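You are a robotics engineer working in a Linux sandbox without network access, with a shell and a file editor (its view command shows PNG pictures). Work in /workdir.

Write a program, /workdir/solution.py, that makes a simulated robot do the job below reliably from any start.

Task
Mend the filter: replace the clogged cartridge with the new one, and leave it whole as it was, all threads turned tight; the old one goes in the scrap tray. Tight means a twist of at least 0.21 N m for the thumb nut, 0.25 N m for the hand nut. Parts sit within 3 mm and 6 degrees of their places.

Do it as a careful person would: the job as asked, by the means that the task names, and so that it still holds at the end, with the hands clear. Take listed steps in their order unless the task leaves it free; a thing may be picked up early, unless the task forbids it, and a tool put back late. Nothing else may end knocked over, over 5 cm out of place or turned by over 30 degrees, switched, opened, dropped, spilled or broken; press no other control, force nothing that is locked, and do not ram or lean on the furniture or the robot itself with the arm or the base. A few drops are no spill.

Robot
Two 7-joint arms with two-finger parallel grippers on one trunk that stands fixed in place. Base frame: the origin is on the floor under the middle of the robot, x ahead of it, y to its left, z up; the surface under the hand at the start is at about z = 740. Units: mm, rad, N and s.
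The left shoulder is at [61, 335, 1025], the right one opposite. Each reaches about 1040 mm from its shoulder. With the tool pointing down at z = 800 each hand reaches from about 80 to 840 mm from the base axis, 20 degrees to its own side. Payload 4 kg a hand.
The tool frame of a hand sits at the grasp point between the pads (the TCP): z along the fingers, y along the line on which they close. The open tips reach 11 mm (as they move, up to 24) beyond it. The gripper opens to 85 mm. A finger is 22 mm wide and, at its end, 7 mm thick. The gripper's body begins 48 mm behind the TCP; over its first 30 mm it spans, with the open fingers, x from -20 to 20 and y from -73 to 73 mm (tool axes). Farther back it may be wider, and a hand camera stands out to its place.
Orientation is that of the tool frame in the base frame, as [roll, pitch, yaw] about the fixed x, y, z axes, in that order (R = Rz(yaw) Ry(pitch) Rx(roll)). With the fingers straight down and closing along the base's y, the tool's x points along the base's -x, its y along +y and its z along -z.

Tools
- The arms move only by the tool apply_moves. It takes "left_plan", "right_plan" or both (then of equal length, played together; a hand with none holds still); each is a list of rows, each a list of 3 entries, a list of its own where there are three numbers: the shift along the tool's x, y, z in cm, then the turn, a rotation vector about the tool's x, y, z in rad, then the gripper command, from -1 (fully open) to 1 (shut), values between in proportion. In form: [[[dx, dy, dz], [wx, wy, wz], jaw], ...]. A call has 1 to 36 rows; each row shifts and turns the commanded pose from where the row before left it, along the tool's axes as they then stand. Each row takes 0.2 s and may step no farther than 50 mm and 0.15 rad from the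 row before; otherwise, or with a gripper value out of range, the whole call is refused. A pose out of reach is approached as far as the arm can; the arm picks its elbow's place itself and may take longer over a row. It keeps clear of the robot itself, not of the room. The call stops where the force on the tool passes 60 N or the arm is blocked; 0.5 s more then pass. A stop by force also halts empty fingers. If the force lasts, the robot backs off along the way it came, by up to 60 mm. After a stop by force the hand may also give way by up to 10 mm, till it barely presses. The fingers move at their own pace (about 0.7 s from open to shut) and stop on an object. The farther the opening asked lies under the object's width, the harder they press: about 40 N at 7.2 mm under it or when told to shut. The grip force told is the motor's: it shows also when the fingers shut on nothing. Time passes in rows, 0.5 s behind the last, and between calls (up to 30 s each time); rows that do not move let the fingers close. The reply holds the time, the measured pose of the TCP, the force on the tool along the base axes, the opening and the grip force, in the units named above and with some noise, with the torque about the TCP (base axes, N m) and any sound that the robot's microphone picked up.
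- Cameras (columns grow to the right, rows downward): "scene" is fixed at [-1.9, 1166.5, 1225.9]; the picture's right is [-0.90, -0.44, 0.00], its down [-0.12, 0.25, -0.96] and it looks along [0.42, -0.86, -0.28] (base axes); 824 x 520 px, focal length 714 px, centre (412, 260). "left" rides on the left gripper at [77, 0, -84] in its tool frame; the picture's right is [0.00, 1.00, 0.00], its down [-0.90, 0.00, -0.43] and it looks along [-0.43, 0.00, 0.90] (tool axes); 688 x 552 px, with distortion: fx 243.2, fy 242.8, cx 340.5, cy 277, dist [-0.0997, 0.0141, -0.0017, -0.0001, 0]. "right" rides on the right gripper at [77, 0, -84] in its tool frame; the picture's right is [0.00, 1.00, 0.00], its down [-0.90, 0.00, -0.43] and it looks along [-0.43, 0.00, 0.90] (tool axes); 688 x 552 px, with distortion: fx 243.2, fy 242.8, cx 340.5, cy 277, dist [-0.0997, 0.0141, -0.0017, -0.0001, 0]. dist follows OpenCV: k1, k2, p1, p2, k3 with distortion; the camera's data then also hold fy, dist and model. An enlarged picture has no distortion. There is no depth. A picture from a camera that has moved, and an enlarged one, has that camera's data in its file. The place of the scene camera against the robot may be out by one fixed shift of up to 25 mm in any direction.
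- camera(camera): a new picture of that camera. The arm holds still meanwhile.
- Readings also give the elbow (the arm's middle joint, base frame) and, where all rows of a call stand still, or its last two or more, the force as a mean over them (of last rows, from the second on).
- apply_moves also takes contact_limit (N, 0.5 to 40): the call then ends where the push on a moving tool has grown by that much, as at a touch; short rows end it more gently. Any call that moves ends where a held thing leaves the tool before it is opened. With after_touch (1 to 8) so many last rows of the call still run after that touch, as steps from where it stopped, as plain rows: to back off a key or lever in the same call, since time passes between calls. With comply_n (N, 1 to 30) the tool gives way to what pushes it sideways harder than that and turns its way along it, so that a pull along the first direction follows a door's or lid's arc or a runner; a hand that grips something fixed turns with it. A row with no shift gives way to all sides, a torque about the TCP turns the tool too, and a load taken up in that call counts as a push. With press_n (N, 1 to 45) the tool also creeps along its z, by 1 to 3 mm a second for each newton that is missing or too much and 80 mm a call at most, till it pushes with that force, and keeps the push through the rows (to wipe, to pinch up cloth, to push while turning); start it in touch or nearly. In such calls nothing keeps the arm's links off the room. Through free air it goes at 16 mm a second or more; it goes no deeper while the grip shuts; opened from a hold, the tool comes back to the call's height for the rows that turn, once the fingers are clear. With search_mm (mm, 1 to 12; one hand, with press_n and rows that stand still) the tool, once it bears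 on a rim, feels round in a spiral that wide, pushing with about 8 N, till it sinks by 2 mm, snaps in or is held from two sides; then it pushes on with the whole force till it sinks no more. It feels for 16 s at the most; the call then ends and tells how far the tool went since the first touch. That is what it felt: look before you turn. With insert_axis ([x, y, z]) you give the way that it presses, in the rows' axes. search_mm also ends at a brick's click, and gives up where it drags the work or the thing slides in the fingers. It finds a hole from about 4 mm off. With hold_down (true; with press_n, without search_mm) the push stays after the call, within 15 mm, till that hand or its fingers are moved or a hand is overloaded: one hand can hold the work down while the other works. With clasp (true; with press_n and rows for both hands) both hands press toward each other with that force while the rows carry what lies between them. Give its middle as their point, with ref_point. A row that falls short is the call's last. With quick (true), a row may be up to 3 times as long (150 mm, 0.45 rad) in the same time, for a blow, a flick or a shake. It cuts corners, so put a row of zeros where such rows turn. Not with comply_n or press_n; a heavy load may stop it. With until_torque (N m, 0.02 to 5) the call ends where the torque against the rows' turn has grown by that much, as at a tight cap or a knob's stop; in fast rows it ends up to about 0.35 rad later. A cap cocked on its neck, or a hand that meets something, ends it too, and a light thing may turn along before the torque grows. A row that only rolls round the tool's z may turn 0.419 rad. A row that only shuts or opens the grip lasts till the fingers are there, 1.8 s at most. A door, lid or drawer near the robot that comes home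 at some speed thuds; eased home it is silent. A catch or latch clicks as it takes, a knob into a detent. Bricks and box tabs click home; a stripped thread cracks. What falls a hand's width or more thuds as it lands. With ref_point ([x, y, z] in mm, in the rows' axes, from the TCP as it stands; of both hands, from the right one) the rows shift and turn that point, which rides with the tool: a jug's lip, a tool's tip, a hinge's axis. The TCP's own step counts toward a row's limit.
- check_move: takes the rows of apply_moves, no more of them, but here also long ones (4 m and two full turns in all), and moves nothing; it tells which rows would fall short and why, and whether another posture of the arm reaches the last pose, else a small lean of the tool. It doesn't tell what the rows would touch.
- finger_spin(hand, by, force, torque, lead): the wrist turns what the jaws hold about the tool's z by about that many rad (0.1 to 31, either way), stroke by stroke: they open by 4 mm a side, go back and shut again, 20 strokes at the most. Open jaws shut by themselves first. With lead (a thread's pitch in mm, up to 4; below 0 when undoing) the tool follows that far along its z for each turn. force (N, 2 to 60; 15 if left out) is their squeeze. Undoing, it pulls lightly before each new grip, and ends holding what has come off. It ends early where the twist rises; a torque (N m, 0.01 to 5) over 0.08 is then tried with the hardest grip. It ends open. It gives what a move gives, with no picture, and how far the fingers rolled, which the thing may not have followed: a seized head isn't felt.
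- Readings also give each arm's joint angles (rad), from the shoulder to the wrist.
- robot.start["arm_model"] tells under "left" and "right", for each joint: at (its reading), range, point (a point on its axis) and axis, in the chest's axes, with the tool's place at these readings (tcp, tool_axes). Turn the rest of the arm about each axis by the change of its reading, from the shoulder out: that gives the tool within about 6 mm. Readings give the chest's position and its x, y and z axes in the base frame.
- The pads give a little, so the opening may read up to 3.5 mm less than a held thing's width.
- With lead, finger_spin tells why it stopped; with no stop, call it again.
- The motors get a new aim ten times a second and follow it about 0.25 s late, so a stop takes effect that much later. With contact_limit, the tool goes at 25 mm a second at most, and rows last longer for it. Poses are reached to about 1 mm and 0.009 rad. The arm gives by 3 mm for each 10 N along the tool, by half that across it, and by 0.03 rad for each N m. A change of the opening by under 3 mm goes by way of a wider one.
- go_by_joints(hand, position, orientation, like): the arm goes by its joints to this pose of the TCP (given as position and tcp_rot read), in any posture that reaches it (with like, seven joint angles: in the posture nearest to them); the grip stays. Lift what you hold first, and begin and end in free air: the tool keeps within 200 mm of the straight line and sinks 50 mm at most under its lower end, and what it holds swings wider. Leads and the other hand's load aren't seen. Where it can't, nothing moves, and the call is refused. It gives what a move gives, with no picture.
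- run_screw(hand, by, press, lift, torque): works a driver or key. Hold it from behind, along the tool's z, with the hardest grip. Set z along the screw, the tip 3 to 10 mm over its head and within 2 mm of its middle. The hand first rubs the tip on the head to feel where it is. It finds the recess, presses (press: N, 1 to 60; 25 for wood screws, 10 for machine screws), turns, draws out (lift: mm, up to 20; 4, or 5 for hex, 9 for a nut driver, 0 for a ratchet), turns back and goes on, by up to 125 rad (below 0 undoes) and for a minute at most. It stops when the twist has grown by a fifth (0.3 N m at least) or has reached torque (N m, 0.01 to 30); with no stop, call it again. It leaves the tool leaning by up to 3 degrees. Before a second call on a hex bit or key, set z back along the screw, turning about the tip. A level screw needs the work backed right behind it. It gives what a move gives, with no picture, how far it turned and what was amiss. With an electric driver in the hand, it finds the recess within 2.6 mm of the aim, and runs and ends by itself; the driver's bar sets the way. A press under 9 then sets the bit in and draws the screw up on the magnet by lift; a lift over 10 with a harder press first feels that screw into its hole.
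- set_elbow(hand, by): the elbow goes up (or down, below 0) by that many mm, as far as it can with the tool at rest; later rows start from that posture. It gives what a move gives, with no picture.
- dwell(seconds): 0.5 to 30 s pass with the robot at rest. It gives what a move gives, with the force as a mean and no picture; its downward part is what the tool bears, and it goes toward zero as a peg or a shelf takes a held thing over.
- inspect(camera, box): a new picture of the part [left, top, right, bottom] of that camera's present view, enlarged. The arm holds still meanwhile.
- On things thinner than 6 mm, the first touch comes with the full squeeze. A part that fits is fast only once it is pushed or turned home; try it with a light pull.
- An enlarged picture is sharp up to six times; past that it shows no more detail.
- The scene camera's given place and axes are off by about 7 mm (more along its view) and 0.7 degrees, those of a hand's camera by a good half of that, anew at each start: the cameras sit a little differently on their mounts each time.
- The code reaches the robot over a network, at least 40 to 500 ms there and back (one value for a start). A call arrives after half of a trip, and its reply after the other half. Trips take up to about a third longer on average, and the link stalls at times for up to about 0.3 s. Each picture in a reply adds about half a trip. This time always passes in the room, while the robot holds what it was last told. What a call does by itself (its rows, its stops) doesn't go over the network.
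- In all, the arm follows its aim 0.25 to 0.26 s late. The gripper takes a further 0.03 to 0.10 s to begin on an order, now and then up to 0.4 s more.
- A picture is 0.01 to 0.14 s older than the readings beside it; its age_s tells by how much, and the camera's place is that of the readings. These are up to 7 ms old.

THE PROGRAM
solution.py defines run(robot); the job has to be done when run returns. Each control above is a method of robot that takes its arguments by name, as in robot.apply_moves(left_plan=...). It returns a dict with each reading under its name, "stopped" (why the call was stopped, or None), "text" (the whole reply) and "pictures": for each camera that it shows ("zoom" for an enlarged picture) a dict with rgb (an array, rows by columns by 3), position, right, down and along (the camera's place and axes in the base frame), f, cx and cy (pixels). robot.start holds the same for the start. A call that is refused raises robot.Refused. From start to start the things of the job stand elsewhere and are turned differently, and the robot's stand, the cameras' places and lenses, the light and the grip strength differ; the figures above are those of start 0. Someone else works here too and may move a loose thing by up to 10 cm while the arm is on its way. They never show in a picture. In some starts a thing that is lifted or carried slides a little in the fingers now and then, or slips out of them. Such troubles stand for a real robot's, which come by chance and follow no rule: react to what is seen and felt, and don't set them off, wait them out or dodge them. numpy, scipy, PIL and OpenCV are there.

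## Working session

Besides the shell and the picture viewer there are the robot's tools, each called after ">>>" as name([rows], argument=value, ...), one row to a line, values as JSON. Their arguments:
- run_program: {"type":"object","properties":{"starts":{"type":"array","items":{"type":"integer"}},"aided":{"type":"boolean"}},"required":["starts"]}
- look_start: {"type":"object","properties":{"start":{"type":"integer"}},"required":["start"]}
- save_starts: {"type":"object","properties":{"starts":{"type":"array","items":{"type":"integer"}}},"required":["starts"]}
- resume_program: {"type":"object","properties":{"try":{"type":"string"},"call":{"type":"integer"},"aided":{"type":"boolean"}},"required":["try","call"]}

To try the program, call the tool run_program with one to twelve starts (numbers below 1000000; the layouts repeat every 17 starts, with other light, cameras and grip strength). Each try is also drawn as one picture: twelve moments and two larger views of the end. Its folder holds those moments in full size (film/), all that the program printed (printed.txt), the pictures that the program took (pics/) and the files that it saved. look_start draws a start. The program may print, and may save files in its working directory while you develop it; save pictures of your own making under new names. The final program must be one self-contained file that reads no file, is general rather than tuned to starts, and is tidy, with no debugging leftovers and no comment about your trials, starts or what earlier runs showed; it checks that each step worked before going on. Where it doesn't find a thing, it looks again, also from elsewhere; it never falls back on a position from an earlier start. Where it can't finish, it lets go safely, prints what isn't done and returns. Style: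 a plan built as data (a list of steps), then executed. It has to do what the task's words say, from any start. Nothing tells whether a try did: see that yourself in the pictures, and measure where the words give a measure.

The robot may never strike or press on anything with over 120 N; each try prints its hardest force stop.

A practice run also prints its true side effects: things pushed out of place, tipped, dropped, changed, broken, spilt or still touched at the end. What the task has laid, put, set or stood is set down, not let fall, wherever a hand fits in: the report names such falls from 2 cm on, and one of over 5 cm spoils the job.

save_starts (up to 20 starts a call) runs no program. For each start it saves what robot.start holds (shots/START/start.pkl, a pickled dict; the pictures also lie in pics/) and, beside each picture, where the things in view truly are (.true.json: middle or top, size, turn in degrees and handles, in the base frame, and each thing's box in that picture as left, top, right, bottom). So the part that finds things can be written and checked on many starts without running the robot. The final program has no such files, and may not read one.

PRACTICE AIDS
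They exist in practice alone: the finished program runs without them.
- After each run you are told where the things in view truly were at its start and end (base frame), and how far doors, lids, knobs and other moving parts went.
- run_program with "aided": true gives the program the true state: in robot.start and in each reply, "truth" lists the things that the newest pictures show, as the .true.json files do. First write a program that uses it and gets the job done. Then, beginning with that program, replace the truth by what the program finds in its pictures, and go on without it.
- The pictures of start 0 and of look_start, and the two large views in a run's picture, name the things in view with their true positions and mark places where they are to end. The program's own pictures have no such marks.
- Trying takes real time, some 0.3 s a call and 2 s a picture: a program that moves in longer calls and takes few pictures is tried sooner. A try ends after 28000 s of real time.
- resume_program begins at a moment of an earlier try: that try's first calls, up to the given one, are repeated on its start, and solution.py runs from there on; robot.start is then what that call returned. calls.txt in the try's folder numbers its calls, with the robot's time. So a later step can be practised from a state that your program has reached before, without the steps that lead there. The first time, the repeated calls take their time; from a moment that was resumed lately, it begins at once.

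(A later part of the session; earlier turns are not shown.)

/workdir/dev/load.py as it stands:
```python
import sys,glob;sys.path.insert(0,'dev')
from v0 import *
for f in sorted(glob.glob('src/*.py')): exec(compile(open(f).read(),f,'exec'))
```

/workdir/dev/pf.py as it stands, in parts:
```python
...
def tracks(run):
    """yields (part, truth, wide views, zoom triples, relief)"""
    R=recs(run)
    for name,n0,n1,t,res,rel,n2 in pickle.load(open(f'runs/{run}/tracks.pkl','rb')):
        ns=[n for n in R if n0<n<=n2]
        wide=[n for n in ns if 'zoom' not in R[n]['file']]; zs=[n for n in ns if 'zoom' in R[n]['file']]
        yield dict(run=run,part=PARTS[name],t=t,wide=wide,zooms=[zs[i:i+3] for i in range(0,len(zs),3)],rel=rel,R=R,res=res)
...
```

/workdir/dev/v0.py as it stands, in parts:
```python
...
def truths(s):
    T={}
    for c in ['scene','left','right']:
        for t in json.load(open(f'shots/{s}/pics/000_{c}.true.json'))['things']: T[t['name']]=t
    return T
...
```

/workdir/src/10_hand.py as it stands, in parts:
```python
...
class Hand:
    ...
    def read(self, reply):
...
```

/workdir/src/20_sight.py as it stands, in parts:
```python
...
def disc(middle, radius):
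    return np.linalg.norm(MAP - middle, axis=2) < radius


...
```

View /tmp/m.png

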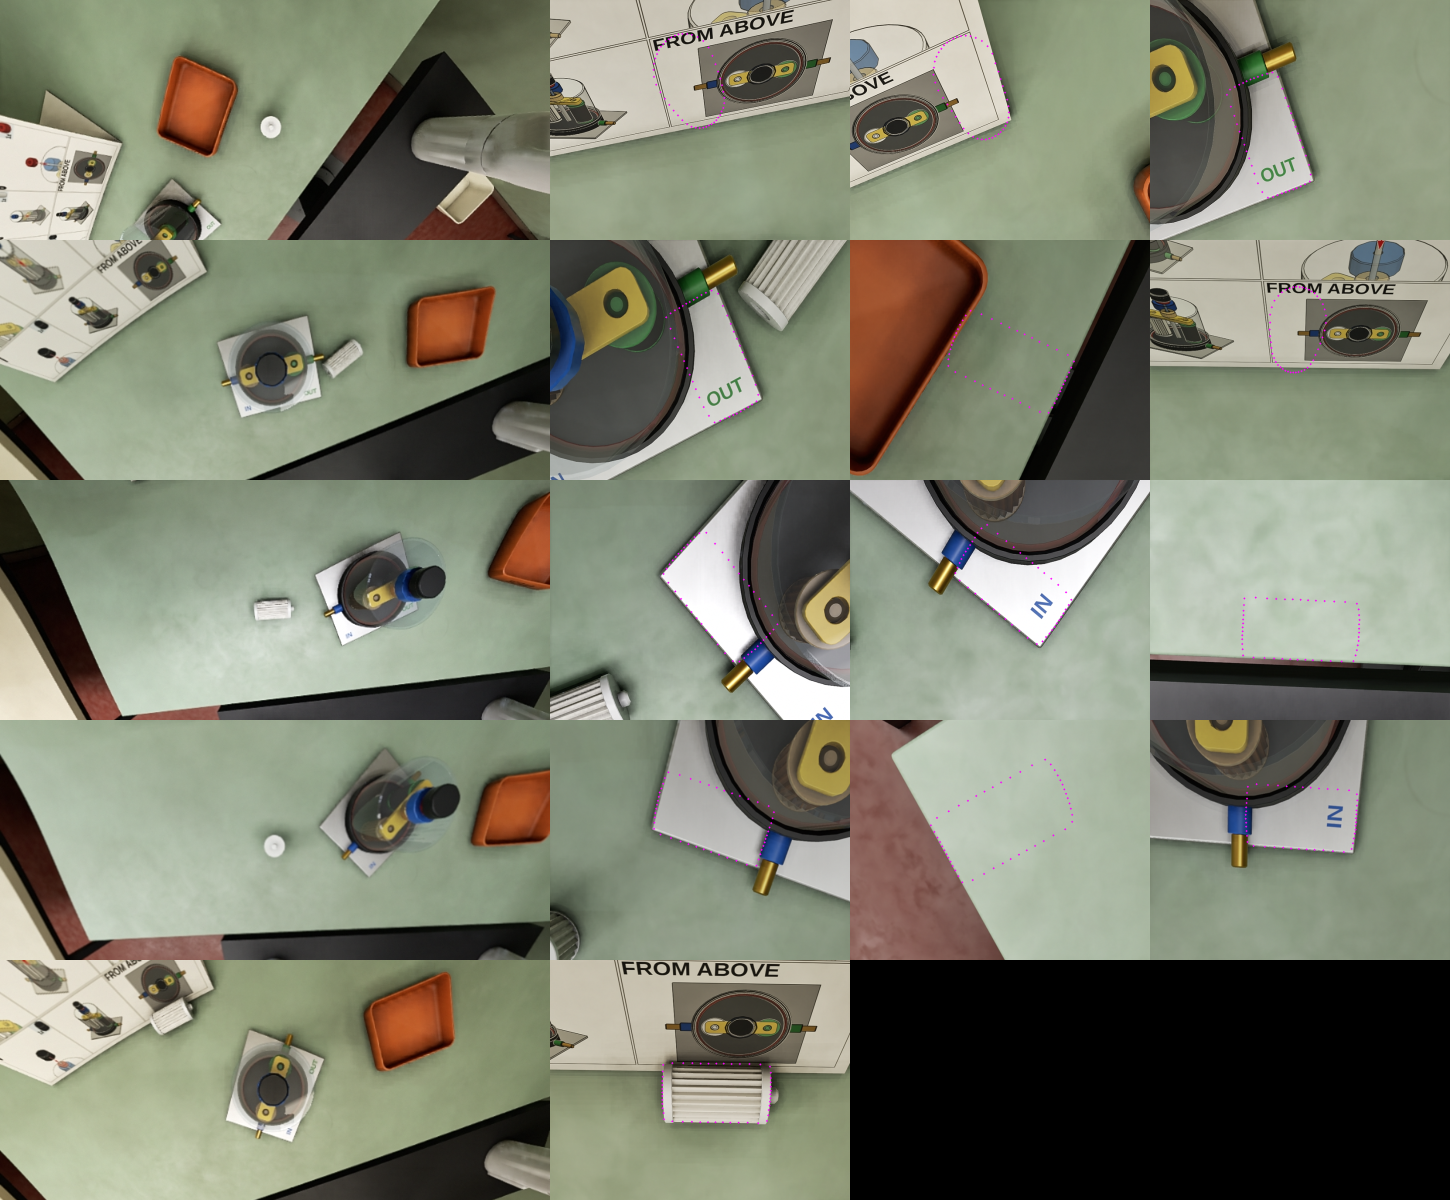

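```bash
cd /workdir && cat > /tmp/b.py <<'EOF'
exec(open('dev/pf.py').read())
print([t for t in truths(0).values() if 'leaf' in t['name']])
def NOTE(*a): print(*a)
ims=[]
for run,s,k,up in (('019_start1',1,5,[0,0,-1]),('019_start3',3,4,None),('019_start11',11,7,[0,0,1])):
    T=list(tracks(run))[k]; print(T['t'],T['res'][0])
    rel,tab=T['rel']; im=np.clip((rel-740)*1.5+40*tab,0,255).astype(np.uint8)
    im[disc(T['t'][0][:2],19)]=200; ims.append(im[::-1,::-1])
Image.fromarray(np.hstack(ims)).save('/tmp/m.png')
EOF
python3 /tmp/b.py; grep -h "spot taken\|survey" runs/019_start{1,3,11}/log.txt | cut -c1-400
```

```text
[{'name': 'filter leaflet', 'centre': [750.0, 246.0, 873.0], 'size': [420.0, 193.0, 265.0], 'yaw': -95.0, 'tilt': 0, 'foot_top_z': [740.0, 1005.0], 'box': [366, 333, 579, 525]}]
(array([512., 470., 750.]), 180) [511.51 470.61 749.61]
(array([334., 574., 759.]), 90) [333.31 574.6  756.26]
(array([543., 230., 750.]), 0) [544.11 230.22 748.17]
[0/0] STEP survey None
[67/38] survey [410.45 194.62] 138.0 (array([431.67, -90.84]), 1.6207547238088826) dict_values([array([465.35, 420.84])]) [('filter cover', array([360., 567.])), ('clamp bar', array([360., 780.])), ('hand nut', array([567.,  51.])), ('thumb nut', array([516., 654.])), ('sealing washer', array([366., 399.]))]
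[696/379] spot taken hand nut [513. 471.]
[0/0] STEP survey None
[71/38] survey [391.16 188.26] 78.0 (array([ 330.53, -160.75]), 1.3567356994320716) dict_values([array([290.33,  35.58])]) [('filter cover', array([387., 405.])), ('clamp bar', array([456., 606.])), ('hand nut', array([576., 108.])), ('thumb nut', array([453., -18.])), ('sealing washer', array([537.,  27.]))]
[907/458] spot taken hand nut [576. 108.]
[998/504] spot taken hand nut [339. 576.]
[0/0] STEP survey None
[60/38] survey [396.87  90.07] 108.0 (array([ 452.04, -259.87]), 1.2924966586718887) dict_values([array([438.86, 312.22])]) [('filter cover', array([357., 474.])), ('clamp bar', array([531., 594.])), ('hand nut', array([546., 219.])), ('thumb nut', array([543., 405.])), ('sealing washer', array([ 339., -114.]))]
[244/162] spot taken new cartridge [384. 291.]
[747/455] spot taken hand nut [543. 231.]
```

View /tmp/m.png

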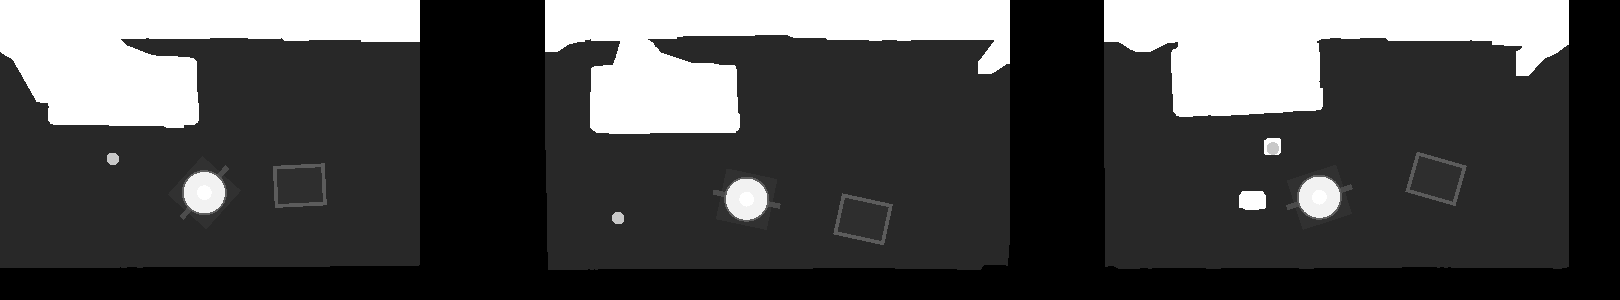

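```bash
cd /workdir && ls && cat build.sh && wc -l src/*.py dev/*.py && cat src/00_head.py src/10_hand.py
```

```text
build.sh
dev
ev.py
mkexp.py
mont.py
pics
runs
shots
show.py
solution.py
src
start0
summ.py
#!/bin/sh
cd /workdir
if [ "$1" = dev ]; then cat src/*.py dev/harness.py > solution.py; else cat src/*.py | grep -v '^ *NOTE(' > solution.py; fi
python3 -c "import ast;ast.parse(open('solution.py').read())" && wc -l solution.py
   77 src/00_head.py
  198 src/10_hand.py
  306 src/20_sight.py
   84 src/22_fallen.py
  791 src/30_job.py
   26 dev/drops.py
   11 dev/exp_head.py
   72 dev/harness.py
    8 dev/head.py
  105 dev/lib0.py
    3 dev/load.py
   28 dev/pf.py
   35 dev/s1.py
   12 dev/s2.py
   24 dev/s3.py
   23 dev/s4.py
   16 dev/s5.py
   25 dev/t1.py
   25 dev/v0.py
   24 dev/x1.py
 1893 total
"""Replace the clogged cartridge of the rainwater filter and build the filter up again.

Lengths are in mm, angles in rad, forces in N, twists in N m; places are in the base frame.
"""
import contextlib
import functools
import itertools
import math
from dataclasses import dataclass, replace

import cv2
import numpy as np
from scipy.ndimage import binary_opening, gaussian_filter1d
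from scipy.optimize import least_squares
from scipy.spatial.transform import Rotation

TABLE = 740.0
CELL = 3.0
ROD_TOP = TABLE + 173.0
SPIGOT = 36.0               # of each cartridge from the rod
BOWL_RADIUS, BOWL_TOP = 67.5, TABLE + 36.0
PLATE_TOP = TABLE + 6.0
LEAFLET_TOP = TABLE + 270.0
CLEAR = ROD_TOP + 20.0      # the foot of a part that is carried passes over everything at this height
TRAY_SIZE = (150.0, 120.0, 35.0)
TRAY_FLOOR = TABLE + 4.0
ATTEMPTS = 6
CAMERA_BEHIND = 77.0        # of the hand's camera behind the TCP
HIGH = TABLE + 305.0        # an empty hand passes over everything at this height
NEAREST = 270.0             # the camera keeps this far ahead of the trunk
TRIANGLE = np.array([[0.0, 0.0], [-60.0, 125.0], [-40.0, -130.0]])      # places to look from, about a thing
HOVER = 65.0                # of the hand over its gripping height for a close look
SWING = 2.5                 # the wrist may turn this far from the middle of its range
PULL = 2.8                  # a nut is lifted in such steps to feel whether its thread holds
FINGER_ROW = 290            # the fingers show below this row of a picture
STOWED_JOINTS = (0.0, -0.3, 0.0, 1.3, 0.0, 1.1)


@dataclass(frozen=True)
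class Part:
    name: str
    colour: str
    width: float            # between the jaws
    height: float           # from its foot to its top face
    piece: float            # the height of the piece at its top that it is gripped by
    face: float             # radius of its top face
    radius: float           # of the room it takes up
    seat: float             # of its foot over the table, in the filter
    grip: float             # of the TCP over its foot
    aside: float = 0.0      # of its middle ahead of the TCP, so that the hand misses the rod
    lead: float = 0.0       # of its thread
    travel: float = 0.0     # along its thread, from tight to free
    twist: float = 0.0      # that it is turned tight with
    tell: tuple = ()        # width, height and rise of another piece, which tells its top end from its foot


HAND_NUT = Part("hand nut", "black", 38.0, 20.0, 20.0, 16.7, 19.0, 163.0, 24.0, lead=1.0, travel=6.3, twist=0.36)
WASHER = Part("sealing washer", "red", 28.0, 10.0, 10.0, 13.3, 14.0, 153.0, 25.5)
COVER = Part("filter cover", "blue", 44.0, 127.0, 18.0, 20.7, 62.0, 26.0, 133.5, tell=(123.0, 109.0, -63.5))
THUMB_NUT = Part("thumb nut", "yellow", 30.0, 16.0, 14.0, 14.5, 15.0, 106.0, 26.0, lead=1.5, travel=10.0, twist=0.3,
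                 tell=(20.0, 4.0, -7.0))
BAR = Part("clamp bar", "yellow", 24.0, 10.0, 10.0, 12.0, 50.0, 96.0, 26.0, aside=30.0)
OLD = Part("clogged cartridge", "tan", 36.0, 70.0, 70.0, 17.9, 18.0, 26.0, 76.0, tell=(10.0, 7.0, 38.5))
NEW = replace(OLD, name="new cartridge", colour="white")
CARBON = replace(OLD, name="carbon cartridge", colour="green")


class Trouble(Exception):
    """A step that did not work."""


class Lost(Trouble):
    """A part is not where it should be."""

    def __init__(self, part, what):
        super().__init__(f"the {part.name} {what}")
        self.part = part


# ---------------------------------------------------------------- the arms

def wrap(angle):
    return (angle + math.pi) % (2 * math.pi) - math.pi


def unit(angle):
    return np.array([np.cos(angle), np.sin(angle)])


def turn(vector):
    return Rotation.from_rotvec(vector).as_matrix()


def tool_axes(heading, lean=0.0):
    """Fingers down and the camera looking along `heading`; a lean tips the fingers that way too."""
    c, s = math.cos(heading), math.sin(heading)
    return np.array([[-c, -s, 0.0], [-s, c, 0.0], [0.0, 0.0, -1.0]]) @ turn([0.0, -lean, 0.0])


def hand_skin(opening):
    """Points that fill out the fingers, links, body, wrist and fittings of a hand, in its own axes."""
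    jaw = opening / 2
    boxes = [((-11, 11), (jaw, jaw + 8), (-20, 23)), ((-14, 14), (jaw, jaw + 30), (-45, -22)), ((-20, 20), (0, 70), (-95, -48)),
             ((-40, 40), (0, 40), (-310, -100)), ((-54, -32), (0, 17), (-126, -86)), ((62, 95), (0, 17), (-120, -87)),
             ((40, 76), (0, 45), (-165, -140))]
    half = [point for box in boxes
            for point in itertools.product(*(np.linspace(low, high, 2 + int((high - low) / 14)) for low, high in box))]
    return np.concatenate([half, np.multiply(half, [1, -1, 1])])


def jaw_for(opening):
    return float(np.clip(1.0 - opening / 42.5, -1.0, 1.0))


class Hand:
    """One arm. It keeps its aim as a place, a heading that is not wrapped, and a lean."""

    def __init__(self, robot, side):
        self.robot, self.side = robot, side
        self.model = robot.start["arm_model"][side]
        self.chest = np.array(robot.start["chest position"], float)
        shoulder, elbow, wrist = np.array(self.model["point"])[1::2]
        self.shoulder = self.chest + shoulder
        self.length = np.linalg.norm(wrist - self.model["tcp"])
        upper, lower = self.links = np.linalg.norm(elbow - shoulder), np.linalg.norm(wrist - elbow)
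        folded = np.linalg.norm([upper, 0.0] + lower * unit(self.model["range"][3][1]))
        self.span = (folded + 20.0, upper + lower - 15.0)
        self.jaw, self.load = -1.0, None
        self.read(robot.start)
        self.aim, self.heading, self.lean = self.pos.copy(), self.measured_heading(), 0.0

    def read(self, reply):
        key = self.side + "_"
        self.pos = np.array(reply[key + "position"], float)
        self.rot = Rotation.from_euler("xyz", reply[key + "tcp_rot"]).as_matrix()
        self.joints = np.array(reply[key + "joint angles"], float)
        self.width = reply[key + "gripper_width"]
        self.force = np.array(reply.get(key + "mean force", reply[key + "wrist_force"]), float)
        self.twist = reply[key + "torque"][2]
        self.stopped = reply["stopped"]

    def measured_heading(self):
        return math.atan2(-self.rot[0, 1], self.rot[1, 1])

    def aim_here(self):
        self.aim, self.lean = self.pos.copy(), math.asin(self.rot[:2, 2] @ unit(self.measured_heading()))
        self.heading += wrap(self.measured_heading() - self.heading)

    def easy_heading(self, xy):
        """The heading that leaves the wrist in the middle of its range."""
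        return math.atan2(self.shoulder[1] - xy[1], self.shoulder[0] - xy[0]) % (2 * math.pi)

    def within_range(self, xy, heading):
        easy = self.easy_heading(xy)
        return easy + wrap(heading - easy)

    def stretch(self, pos, heading=0.0, lean=0.0):
        """By how much a pose is too far from the shoulder or, below zero, too near."""
        along = tool_axes(heading, lean)[:, 2]
        wrist = pos - self.length * along - self.shoulder
        distance, (upper, lower) = np.linalg.norm(wrist), self.links
        if not self.span[0] <= distance <= self.span[1]:
            return distance - np.clip(distance, *self.span)
        slope = math.asin(wrist[2] / distance) - math.acos((distance ** 2 + lower ** 2 - upper ** 2) / (2 * distance * lower))
        forearm = [*(math.cos(slope) * unit(math.atan2(wrist[1], wrist[0]))), math.sin(slope)]
        return float(along @ forearm < math.cos(self.model["range"][5][1] - 0.07))

    def reachable(self, pos, heading=0.0, lean=0.0):
        """The nearest place at the same height that the arm reaches."""
        pos = np.array(pos, float)
        for _ in range(100):
            stretch = self.stretch(pos, heading, lean)
            if not stretch:
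                break
            pos[:2] += math.copysign(4.0, stretch) * unit(self.easy_heading(pos))
        return pos

    def by_joints(self, pos, rot, like):
        self.read(self.robot.go_by_joints(
            hand=self.side, position=[float(v) for v in pos], like=[float(v) for v in like],
            orientation=Rotation.from_matrix(rot).as_euler("xyz").tolist()))

    def unwind(self):
        """In free air, bring the elbow upright and the wrist to the middle of its range."""
        heading = self.easy_heading(self.aim)
        self.by_joints(self.aim, tool_axes(heading), [wrap(math.pi - heading), 0.2, 0.0, 1.5, 0.0, 1.45, 0.0])
        self.heading, self.lean = heading, 0.0

    def stow(self):
        """Raise the arm in front of its own shoulder, out of the other arm's way."""
        joints = np.array([*STOWED_JOINTS, np.clip(self.joints[6], -2.6, 2.6)])
        rot, shift = np.eye(3), np.zeros(3)
        for axis, point, angle in zip(self.model["axis"], self.model["point"], joints - self.model["at"]):
            step = turn(np.array(axis) * angle)
            shift, rot = shift + rot @ (point - step @ point), rot @ step
        self.by_joints(self.chest + rot @ self.model["tcp"] + shift, rot @ np.array(self.model["tool_axes"]).T, joints)

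    def still(self, count=1):
        return [[[0.0, 0.0, 0.0], [0.0, 0.0, 0.0], self.jaw]] * count

    def play(self, rows, **options):
        for first in range(0, len(rows), 36):
            self.read(self.robot.apply_moves(**{self.side + "_plan": rows[first:first + 36]}, **options))
            if self.stopped:
                break

    def check_load(self):
        if self.load and self.width < self.load.width - 5.0:
            part, self.load = self.load, None
            raise Lost(part, "slipped out of the fingers")

    def move(self, pos, heading=None, lean=None, step=40.0, hold=0, **options):
        """A straight move. False where it ended early; the aim is then where it got to."""
        shift = np.array(pos, float) - self.aim
        swing = 0.0 if heading is None else heading - self.heading
        tip = 0.0 if lean is None else lean - self.lean
        count = max(1, math.ceil(np.linalg.norm(shift) / step), math.ceil(math.hypot(swing, tip) / 0.145))
        frames = [tool_axes(self.heading + swing * i / count, self.lean + tip * i / count) for i in range(count + 1)]
        rows = [[(a.T @ shift / count / 10).tolist(), Rotation.from_matrix(a.T @ b).as_rotvec().tolist(), self.jaw]
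                for a, b in zip(frames, frames[1:])]
        self.play(rows + self.still(hold), **options)
        done = 1.0
        if self.stopped and abs(swing) * 60.0 > np.linalg.norm(shift):
            done = np.clip(0.5 + wrap(self.measured_heading() - self.heading - swing / 2) / swing, 0.0, 1.0)
        elif self.stopped and shift @ shift > 0.01:
            done = np.clip((self.pos - self.aim) @ shift / (shift @ shift), 0.0, 1.0)
        self.aim, self.heading, self.lean = self.aim + shift * done, self.heading + swing * done, self.lean + tip * done
        astray = (np.linalg.norm(self.pos - self.aim) > 10.0
                  or abs(wrap(self.measured_heading() - self.heading)) > 0.1)
        if astray:
            self.aim_here()
        self.check_load()
        return not (self.stopped or astray)

    def go(self, pos, heading=None, lean=None, **options):
        """A straight move through free air."""
        if not self.move(pos, heading, lean, **options):
            raise Trouble(f"the hand did not get to {np.round(pos)}: {self.stopped or 'out of reach'}")

    def to_height(self, z, **options):
        return self.move([self.aim[0], self.aim[1], z], **options)

    def settle(self, tolerance=0.4):
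        """Take out what the arm misses its aim by."""
        goal = tool_axes(self.heading, self.lean)
        for _ in range(5):
            miss = self.aim - self.pos
            twist = Rotation.from_matrix(self.rot.T @ goal).as_rotvec()
            askew = np.linalg.norm(twist) > 0.008
            if np.linalg.norm(miss[:2]) < tolerance and abs(miss[2]) < 2 * tolerance and not askew:
                return
            if np.linalg.norm(miss) > 25 or np.linalg.norm(twist) > 0.14:
                raise Trouble("the arm does not reach its aim")
            self.play([[(goal.T @ miss * 0.08).tolist(), (twist * 0.8 * askew).tolist(), self.jaw]] + self.still())
            self.check_load()

    def set_jaw(self, opening, wait=1):
        self.jaw = jaw_for(opening)
        self.play(self.still(wait))

    def feel_in(self):
        """Feel round for the hole under the held part, and push the part on."""
        self.play(self.still(), press_n=8.0, search_mm=4.0)
        self.aim = self.pos.copy()
        self.check_load()

    def tighten(self, part):
        """Turn a nut until the twist is reached. True where it was."""
        self.load = None
        reply = self.robot.finger_spin(hand=self.side, by=4.0, force=20.0, torque=part.twist, lead=part.lead)
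        self.read(reply)
        self.aim_here()
        self.heading, self.jaw = self.within_range(self.aim, self.heading), jaw_for(self.width)
        NOTE("tighten", reply["text"][-150:].replace("\n", " | "), self.heading - self.easy_heading(self.aim))
        return "rose to the torque" in reply["text"]
```

```bash
cd /workdir && cat src/20_sight.py src/22_fallen.py
```

```text
# ---------------------------------------------------------------- seeing

def ramp(value, zero, one):
    return np.clip((value - zero) / (one - zero), 0.0, 1.0)


def grid(x_range, y_range, cell):
    return np.dstack(np.meshgrid(np.arange(*x_range, cell), np.arange(*y_range, cell), indexing="ij"))


def patch(middle, half, cell):
    return grid((middle[0] - half, middle[0] + half + cell / 2), (middle[1] - half, middle[1] + half + cell / 2), cell)


def ring_mean(image, inner, outer):
    """The mean over a ring round each cell; the radii are in cells."""
    size = math.ceil(outer)
    distance = np.hypot(*np.mgrid[-size:size + 1, -size:size + 1])
    kernel = ((distance >= inner) & (distance <= outer)).astype(np.float32)
    return cv2.filter2D(image.astype(np.float32), -1, kernel / kernel.sum(), borderType=cv2.BORDER_CONSTANT)


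def peak(score):
    return np.unravel_index(np.argmax(score), score.shape)


MAP = grid((90.0, 990.0), (-810.0, 810.0), CELL)


def disc(middle, radius):
    return np.linalg.norm(MAP - middle, axis=2) < radius


def slab(middle, yaw, size):
    return (np.abs((MAP - middle) @ turn([0.0, 0.0, yaw])[:2, :2]) < np.divide(size, 2)).all(axis=2)


def map_values(image, xy):
    cells = np.clip(np.round((xy - MAP[0, 0]) / CELL).astype(int), 0, np.array(image.shape[:2]) - 1)
    return image[cells[..., 0], cells[..., 1]]


# How much a spot looks like a colour, from its brightness and its redness and blueness against the table's.
COLOURS = {
    "black": lambda light, red, blue: ramp(-light, 0.0, 1.0) * ramp(red, 0.5, 0.25),
    "white": lambda light, red, blue: ramp(light + 1.5 * np.minimum(red, 0.12) + 1.5 * np.minimum(blue, 0.22), -1.0, 1.5) * 4,
    "yellow": lambda light, red, blue: ramp(-blue, 0.05, 0.45) * ramp(red, 0.6, 0.4),
    "orange": lambda light, red, blue: ramp(red, 0.3, 0.55) * ramp(-blue, 0.05, 0.25),
    "red": lambda light, red, blue: ramp(red, 0.35, 0.8),
    "blue": lambda light, red, blue: ramp(blue, 0.2, 0.5),
    "tan": lambda light, red, blue: ramp(red, 0.08, 0.22) * ramp(red, 0.6, 0.45) * ramp(light, -0.7, -0.3),
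}


class View:
    """A picture and where it was taken from. `mount` is the camera's true shift and turn on the hand."""

    def __init__(self, picture, tool=np.eye(3), mount=np.zeros(6), rows=None):
        self.picture, self.tool, self.rows = picture, tool, rows or picture["rgb"].shape[0] - 2
        logs = np.log(picture["rgb"].astype(np.float32) + 10.0)
        self.tones = cv2.GaussianBlur(
            np.dstack([logs.mean(axis=2), logs[..., 0] - logs[..., 1], logs[..., 2] - logs[..., 1]]), (0, 0), 0.7)
        self.set_mount(mount)

    def set_mount(self, mount):
        axes = np.array([self.picture[name] for name in ("right", "down", "along")], float).T
        self.axes = turn(self.tool @ mount[3:]) @ axes
        self.place = self.picture["position"] + self.tool @ mount[:3]

    def project(self, xy, z):
        """The pixels of points at height z, and which of them are in the picture."""
        lens = self.picture
        xy = np.asarray(xy, float)
        ray = (np.concatenate([xy, np.broadcast_to(z, xy.shape[:-1])[..., None]], axis=-1) - self.place) @ self.axes
        ahead = ray[..., 2] > 0.45 * np.linalg.norm(ray, axis=-1)
        x, y = np.moveaxis(ray[..., :2] / np.where(ahead, ray[..., 2], 1e6)[..., None], -1, 0)
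        if "dist" in lens:
            k1, k2, p1, p2, k3 = lens["dist"]
            r2 = x * x + y * y
            k = 1 + r2 * (k1 + r2 * (k2 + r2 * k3))
            x, y = x * k + 2 * p1 * x * y + p2 * (r2 + 2 * x * x), y * k + p1 * (r2 + 2 * y * y) + 2 * p2 * x * y
        u, v = lens["cx"] + lens["f"] * x, lens["cy"] + lens.get("fy", lens["f"]) * y
        return u, v, ahead & (u > 1) & (v > 1) & (u < self.tones.shape[1] - 2) & (v < self.rows)

    def rays(self, xy, z):
        return (np.column_stack([xy, np.full(len(xy), z)]) - self.place) @ self.axes

    def land(self, rays, z):
        """Where rays, given in the camera's axes, come to height z."""
        ways = rays @ self.axes.T
        return self.place[:2] + ways[:, :2] * ((z - self.place[2]) / ways[:, 2:])

    def sample(self, xy, z, image=None):
        u, v, seen = self.project(xy, z)
        image = self.tones if image is None else image
        return cv2.remap(image, u.astype(np.float32), v.astype(np.float32), cv2.INTER_LINEAR), seen

    def table_tones(self):
        tones, seen = self.sample(grid((280.0, 600.0), (-450.0, 600.0), 8.0), TABLE)
        return np.median(tones[seen] if seen.any() else self.tones.reshape(-1, 3), axis=0)

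    def colour(self, name, xy, z):
        tones, seen = self.sample(xy, z)
        return COLOURS[name](*np.moveaxis(tones - self.table_tones, -1, 0)) * seen, seen

    def seen(self):
        return self.project(MAP, TABLE)[2]

    def bare(self):
        """The cells of the map that show the table with nothing on it: the largest stretch without edges."""
        smooth = cv2.GaussianBlur(self.tones, (0, 0), 1.0)
        steps = [cv2.Sobel(smooth, -1, *order, scale=0.125) for order in ((1, 0), (0, 1))]
        edges = np.sqrt(sum(step * step for step in steps).sum(axis=2))
        edges, seen = self.sample(MAP, TABLE, cv2.dilate(edges, np.ones((3, 3))))
        light, red, blue = np.moveaxis(self.sample(MAP, TABLE, smooth)[0] - self.table_tones, -1, 0)
        plain = seen & (edges < max(0.018, 3.0 * np.median(edges[seen]))) & (light > -0.9) & (np.hypot(red, blue) < 0.25)
        count, labels, stats, _ = cv2.connectedComponentsWithStats(plain.astype(np.uint8), connectivity=4)
        if count < 2:
            return plain
        return labels == 1 + np.argmax(stats[1:, cv2.CC_STAT_AREA])


def footprint(part, yaw, margin, cell):
    """A mask of the part's top face, grown by a margin."""
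    half = math.ceil((BAR.radius + 20 if part is BAR else part.face + 20) / cell)
    xy = np.dstack(np.mgrid[-half:half + 1, -half:half + 1]) * cell
    if part is BAR:
        return (np.abs(xy @ unit(yaw)) <= BAR.radius + margin) & (np.abs(xy @ unit(yaw + math.pi / 2)) <= BAR.face + margin)
    return np.linalg.norm(xy, axis=2) <= part.face + margin


def colour_scores(view, part, xy, z):
    """How well the part's colour and shape stand out at each cell, and at which yaw."""
    cell = xy[1, 0, 0] - xy[0, 0, 0]
    likeness, seen = view.colour(part.colour, xy, z)
    yaws = np.radians(np.arange(0, 180, 6) if part is BAR else [0])
    scores = []
    for yaw in yaws:
        inside, rim = footprint(part, yaw, -2.0, cell), footprint(part, yaw, 14.0, cell) & ~footprint(part, yaw, 4.0, cell)
        kernel = (inside / inside.sum() - rim / rim.sum()).astype(np.float32)
        scores.append(cv2.filter2D(likeness.astype(np.float32), -1, kernel))
    return np.max(scores, axis=0) * (ring_mean(seen, 0, (part.face + 14) / cell) > 0.99), yaws[np.argmax(scores, axis=0)]


def best_cells(score, xy, count, apart, least):
    """The highest peaks of a score, some way apart."""
    score = score.copy()
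    for _ in range(count):
        cell = peak(score)
        if score[cell] <= least:
            return
        yield cell
        score[np.linalg.norm(xy - xy[cell], axis=2) < apart] = -np.inf


def filter_places(views, bare):
    """Where the closed filter may stand: a patch that hides the table, with a dark bowl, yellow bar and black nut."""
    def mean_over_views(colour, z, inner, outer):
        looks = [view.colour(colour, MAP, z) for view in views]
        total = sum(ring_mean(likeness, inner / CELL, outer / CELL) for likeness, _ in looks)
        return total / np.maximum(sum(seen for _, seen in looks), 1)

    score = (ramp(ring_mean(~bare, 0, 75 / CELL), 0.7, 1.0) * ramp(ring_mean(bare, 110 / CELL, 140 / CELL), 0.1, 0.7)
             * ramp(mean_over_views("yellow", TABLE + BAR.seat + BAR.height, 0, 50), 0.0, 0.1)
             * mean_over_views("black", TABLE + COVER.seat, 35, 62)
             * (0.3 + mean_over_views("black", TABLE + HAND_NUT.seat + HAND_NUT.height, 0, 16)))
    return [MAP[cell] for cell in best_cells(score, MAP, 3, 80.0, 0.03)]


def bowl_place(view, near, reach):
    """The middle of the filter's dark bowl, within `reach` of a guess."""
    cell = max(0.5, reach / 50)
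    band = 8 * cell
    xy = patch(near, reach + BOWL_RADIUS + band, cell)
    light = view.sample(xy, BOWL_TOP)[0][..., 0]
    dark = ramp(light, *np.percentile(light, 75) - [0.0, 1.0])
    inside, outside = (ring_mean(dark, r / cell, (r + band) / cell) for r in (BOWL_RADIUS - band, BOWL_RADIUS))
    return xy[peak((inside - outside) * (np.linalg.norm(xy - near, axis=2) < reach))]


def tray_place(view):
    """The middle of the tray and the way that its long side runs, or None."""
    likeness, seen = view.colour("orange", MAP, TABLE + TRAY_SIZE[2])
    mask = cv2.morphologyEx((likeness > 0.3).astype(np.uint8), cv2.MORPH_CLOSE, np.ones((5, 5), np.uint8))
    count, labels = cv2.connectedComponents(mask)
    for label in range(1, count):
        cells = MAP[labels == label].astype(np.float32)
        middle, sides, angle = cv2.minAreaRect(cells)
        distance = np.linalg.norm(MAP - middle, axis=2)
        if (np.abs(np.sort(sides)[::-1] - TRAY_SIZE[:2]).max() < 22 and len(cells) * CELL ** 2 > 0.7 * np.prod(sides)
                and view.bare[(distance > 110) & (distance < 130)].mean() > 0.3):
            return np.array(middle), math.radians(angle + 90 * (sides[0] < sides[1]))
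    return None


def loose_places(view, part, bare):
    """Where the part may stand on the table, each with its yaw."""
    score, yaws = colour_scores(view, part, MAP, TABLE + part.height)
    open_round = ring_mean(bare, (part.radius + 14) / CELL, (part.radius + 32) / CELL)
    return score * ramp(open_round, 0.3, 0.9), yaws


def outline(part):
    """Points round the part's top face, and the way out of the face at each."""
    if part is not BAR:
        normals = unit(np.linspace(0, 2 * math.pi, 90, endpoint=False)).T
        return part.face * normals, normals
    sides = [([x, y * BAR.face], [0, y]) for y in (-1, 1) for x in np.linspace(-42, 42, 29)]
    ends = [([x * (BAR.radius - 1), y], [x, 0]) for x in (-1, 1) for y in np.linspace(-6, 6, 9)]
    return tuple(np.array(sides + ends, float).transpose(1, 0, 2))


def edge_offsets(view, points, normals, z, reach):
    """How far out from each point the first clear edge lies; nan where there is none."""
    step = 0.1
    offsets = np.arange(-reach - 0.5, reach + 0.5, step)
    tangents = normals[:, ::-1] * [-1, 1]
    lines = points[:, None] + offsets[:, None] * normals[:, None]
    samples = [view.sample(lines + side * tangents[:, None], z) for side in np.linspace(-0.5, 0.5, 5)]
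    profiles = np.mean([tones for tones, _ in samples], axis=0)
    blur = max(0.15, 1.0 * (view.place[2] - z) / view.picture["f"])
    slope = np.linalg.norm(gaussian_filter1d(profiles, blur / step, axis=1, order=1, mode="nearest"), axis=2) * blur / step
    floor = np.maximum(max(0.008, 3.0 * np.percentile(slope, 30)), 0.2 * slope.max(axis=1, keepdims=True))
    crest = (slope[:, 1:-1] > floor) & (slope[:, 1:-1] >= slope[:, :-2]) & (slope[:, 1:-1] > slope[:, 2:])
    return np.where(crest.any(axis=1) & samples[2][1].all(axis=1), offsets[1 + crest.argmax(axis=1)], np.nan)


@dataclass
class Fit:
    xy: np.ndarray
    yaw: float
    swell: float            # how much farther out the edge lies than it should
    share: float            # of the outline that agrees
    points: np.ndarray

    @property
    def good(self):
        return self.share > 0.55 and abs(self.swell) < 1.2


def fit_outline(view, part, xy, z, yaw=0.0):
    """Lay the outline of the part's top face on its edges, from a guess within a few mm."""
    model, ways = outline(part)
    xy, swell = np.array(xy, float), 0.0
    for reach in (4.5, 3.0, 2.0, 1.5):
        spin = turn([0.0, 0.0, yaw])[:2, :2]
        arms, normals = (model + swell * ways) @ spin.T, ways @ spin.T
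        offsets = edge_offsets(view, xy + arms, normals, z, reach)
        found = np.isfinite(offsets)
        if found.sum() < 15:
            return Fit(xy, yaw, swell, 0.0, arms[:0])
        levers = arms[:, 0] * normals[:, 1] - arms[:, 1] * normals[:, 0]
        effect = np.column_stack([normals, levers / 30.0, np.ones(len(arms))])[found]
        picks = np.random.default_rng(0).integers(found.sum(), size=(200, 6))
        trials = (np.linalg.pinv(effect[picks], rcond=0.02) @ offsets[found][picks][..., None])[..., 0]
        costs = np.minimum(np.abs(trials @ effect.T - offsets[found]), 0.5).mean(axis=1)
        change = trials[np.argmin(costs + 0.05 * np.abs(swell + trials[:, 3]))]
        for _ in range(3):
            agree = np.abs(effect @ change - offsets[found]) < 0.45
            change = np.linalg.lstsq(effect[agree], offsets[found][agree], rcond=0.02)[0]
        points = (xy + arms + offsets[:, None] * normals)[found][agree]
        xy, yaw, swell = xy + change[:2], yaw + change[2] / 30.0, float(np.clip(swell + change[3], -3.0, 3.0))
    return Fit(xy, yaw, swell, agree.sum() / len(model), points)


def locate(view, part, xy, z, yaw=0.0, reach=12.0):
    """The part's top face in a close picture, within `reach` of a guess, or None."""
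    cell = 0.5
    model, ways = outline(part)
    steps = round(reach / cell)
    area = patch(xy, np.abs(model).max() + reach + 8, cell)
    tones, seen = view.sample(area, z)
    slopes = np.array(np.gradient(cv2.GaussianBlur(tones, (0, 0), 1.2), axis=(0, 1))) * seen[..., None]
    guesses = []
    for trial_yaw in yaw + np.radians([-6, -3, 0, 3, 6] if part is BAR else [0]):
        spin = turn([0.0, 0.0, trial_yaw])[:2, :2]
        votes = 0.0
        for point, way in zip(model[::2] @ spin.T, ways[::2] @ spin.T):
            i, j = np.round((xy + point - area[0, 0]) / cell).astype(int)
            across = np.tensordot(way, slopes[:, i - steps:i + steps + 1, j - steps:j + steps + 1], 1)
            votes = votes + np.tanh(np.linalg.norm(across, axis=2) / 0.03)
        places = patch(xy, steps * cell, cell)
        guesses += [(votes[best], places[best], trial_yaw) for best in best_cells(votes, places, 3, 3.0, 0.0)]
    guesses.sort(key=lambda guess: -guess[0])
    fits = [fit_outline(view, part, place, z, trial_yaw) for _, place, trial_yaw in guesses[:3]]
    return max((fit for fit in fits if fit.good), key=lambda fit: fit.share - 0.2 * abs(fit.swell), default=None)


def calibrate(sightings, z, radius, guess):
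    """The camera's mount and the middle of a disc, from views and the points on its rim in each."""
    rays = [view.rays(points, z) for view, points in sightings]

    def misses(values):
        rims = []
        for (view, _), ray in zip(sightings, rays):
            view.set_mount(values[:6])
            rims.append(np.linalg.norm(view.land(ray, z) - values[6:8], axis=1) - radius - values[8])
        return np.concatenate([*rims, values[:3] / 5.0, values[3:6] / 0.01, values[8:] / 0.3])

    result = least_squares(misses, [0.0] * 6 + [*guess, 0.0], x_scale=[1, 1, 1, 0.01, 0.01, 0.01, 1, 1, 1])
    return result.x[:6], result.x[6:8], float(np.std(result.fun[:-7]))


# ---------------------------------------------------------------- seeing a part that fell

WAYS = np.exp(1j * np.arange(48) * math.tau / 48)


def fallen_places(views, part, relief, table):
    """Where a part that fell may lie: spots of its colour that the views agree on, close over something that bears it."""
    size = np.abs(corners(part)).max() / CELL
    highest = cv2.dilate(relief, np.ones((15, 15))) + part.height + part.width
    levels = TABLE + np.array([10.0, 25.0, 40.0, 60.0, 85.0, 115.0, 140.0, 165.0])
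    scores = []
    for z in levels:
        looks = [view.colour(part.colour, MAP, z) for view in views]
        spots = [(ring_mean(likeness, 0, size) - ring_mean(likeness, size + 1, size + 5), ring_mean(seen, 0, size + 5) > 0.99)
                 for likeness, seen in looks]
        total = sum(np.sqrt(np.maximum(spot, 0)) * whole for spot, whole in spots)
        scores.append(total / np.maximum(sum(whole for _, whole in spots), 2) * (table & (z < highest)))
    level = levels[np.argmax(scores, axis=0)]
    return [np.array([*MAP[cell], level[cell]]) for cell in best_cells(np.max(scores, axis=0), MAP, 3, 45.0, 0.15)]


@functools.cache
def corners(part):
    """Points round both ends of the piece that a part is gripped by, about the middle of that piece."""
    rim = [(way.real * part.width / 2, way.imag * part.width / 2) for way in WAYS[::2]]
    if part is BAR:
        rim = [(x * along, y * across) for along, across in ((49, 8), (45, 12)) for x in (-1, 1) for y in (-1, 1)]
    return np.array([(x, y, end * part.piece / 2) for x, y in rim for end in (-1, 1)])


def silhouettes(view, part, middles, axes):
    """For each pose, pixels round the piece's silhouette and the way out at each, as complex numbers."""
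    points = middles[:, None] + corners(part) @ axes.transpose(0, 2, 1)
    u, v, _ = view.project(points[..., :2], points[..., 2])
    centre = (u + 1j * v).mean(axis=1, keepdims=True)
    arms = u + 1j * v - centre
    lengthwise = np.exp(1j * np.angle(arms @ corners(part)[:, 0 if part is BAR else 2]))[:, None]
    support = ((arms / lengthwise)[..., None] / WAYS).real.max(axis=1)
    rays = np.exp(1j * np.angle(WAYS.real * max(part.piece / part.width, 1 + 2 * (part is BAR)) + 1j * WAYS.imag))
    reach = support[:, None] / np.maximum((rays[:, None] / WAYS).real, 1e-3)
    return centre + lengthwise * rays * reach.min(axis=2), lengthwise * WAYS[reach.argmin(axis=2)]


def pose_scores(view, part, middles, axes, gap):
    """How well each pose's silhouette parts the part's colour from what is round it, judged `gap` to either side."""
    edge, out = silhouettes(view, part, middles, axes)
    out *= gap * view.picture["f"] / np.linalg.norm(middles[0] - view.place)
    inner, outer = (cv2.remap(view.tones, at.real.astype(np.float32), at.imag.astype(np.float32), cv2.INTER_LINEAR,
                              borderMode=cv2.BORDER_REPLICATE) for at in (edge - out, edge + out))
    within, without = (COLOURS[part.colour](*np.moveaxis(tones - view.table_tones, -1, 0)) for tones in (inner, outer))
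    contrast = np.tanh(np.linalg.norm(inner - outer, axis=2) / 0.15)
    return (contrast * ramp(within, -1.0, 1.0) + np.tanh(2 * (within - without))).mean(axis=1) / 2


def fit_pose(views, part, guess):
    """The score, middle and axes of the piece's best pose near a guess: poses are bred from ever smaller changes."""
    random = np.random.default_rng(0)
    size = np.abs(corners(part)).max()
    results = []
    for yaw, roll in [(0.0, 0.0)] + [(yaw, 0.0 if part is BAR else math.pi / 2) for yaw in np.radians([30, 75, 120, 165])]:
        middles, axes = np.array([guess], float), Rotation.from_euler("xyz", [[roll, 0.0, yaw]]).as_matrix()
        for spread in np.geomspace(6.0, 0.25, 22):
            parents = np.arange(120) % len(middles)
            change = random.normal(size=(2, len(parents), 3)) * spread * (np.arange(len(parents)) >= len(middles))[:, None]
            middles, axes = middles[parents] + change[0] * [0.7, 0.7, 1.2], turn(change[1] * 0.8 / size) @ axes[parents]
            scores = np.mean([pose_scores(view, part, middles, axes, 0.6 + spread) for view in views], axis=0)
            best = np.argsort(-scores)[:8]
            middles, axes = middles[best], axes[best]
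        results.append((scores.max(), middles[0], axes[0]))
    return max(results, key=lambda result: result[0])


def top_end(views, part, middle, axes):
    """The way from the foot of a fitted part to its top, as far as its shape tells."""
    if part.tell:
        width, piece, rise = part.tell
        ends = middle + np.outer([rise, -rise], axes[:, 2])
        first, second = np.sum([pose_scores(view, replace(part, width=width, piece=piece), ends, np.array([axes] * 2), 1.0)
                                for view in views], axis=0)
        NOTE("tell", first, second)
        return axes[:, 2] * math.copysign(1.0, first - second)
    return axes[:, 2] * math.copysign(1.0, axes[2, 2])
```

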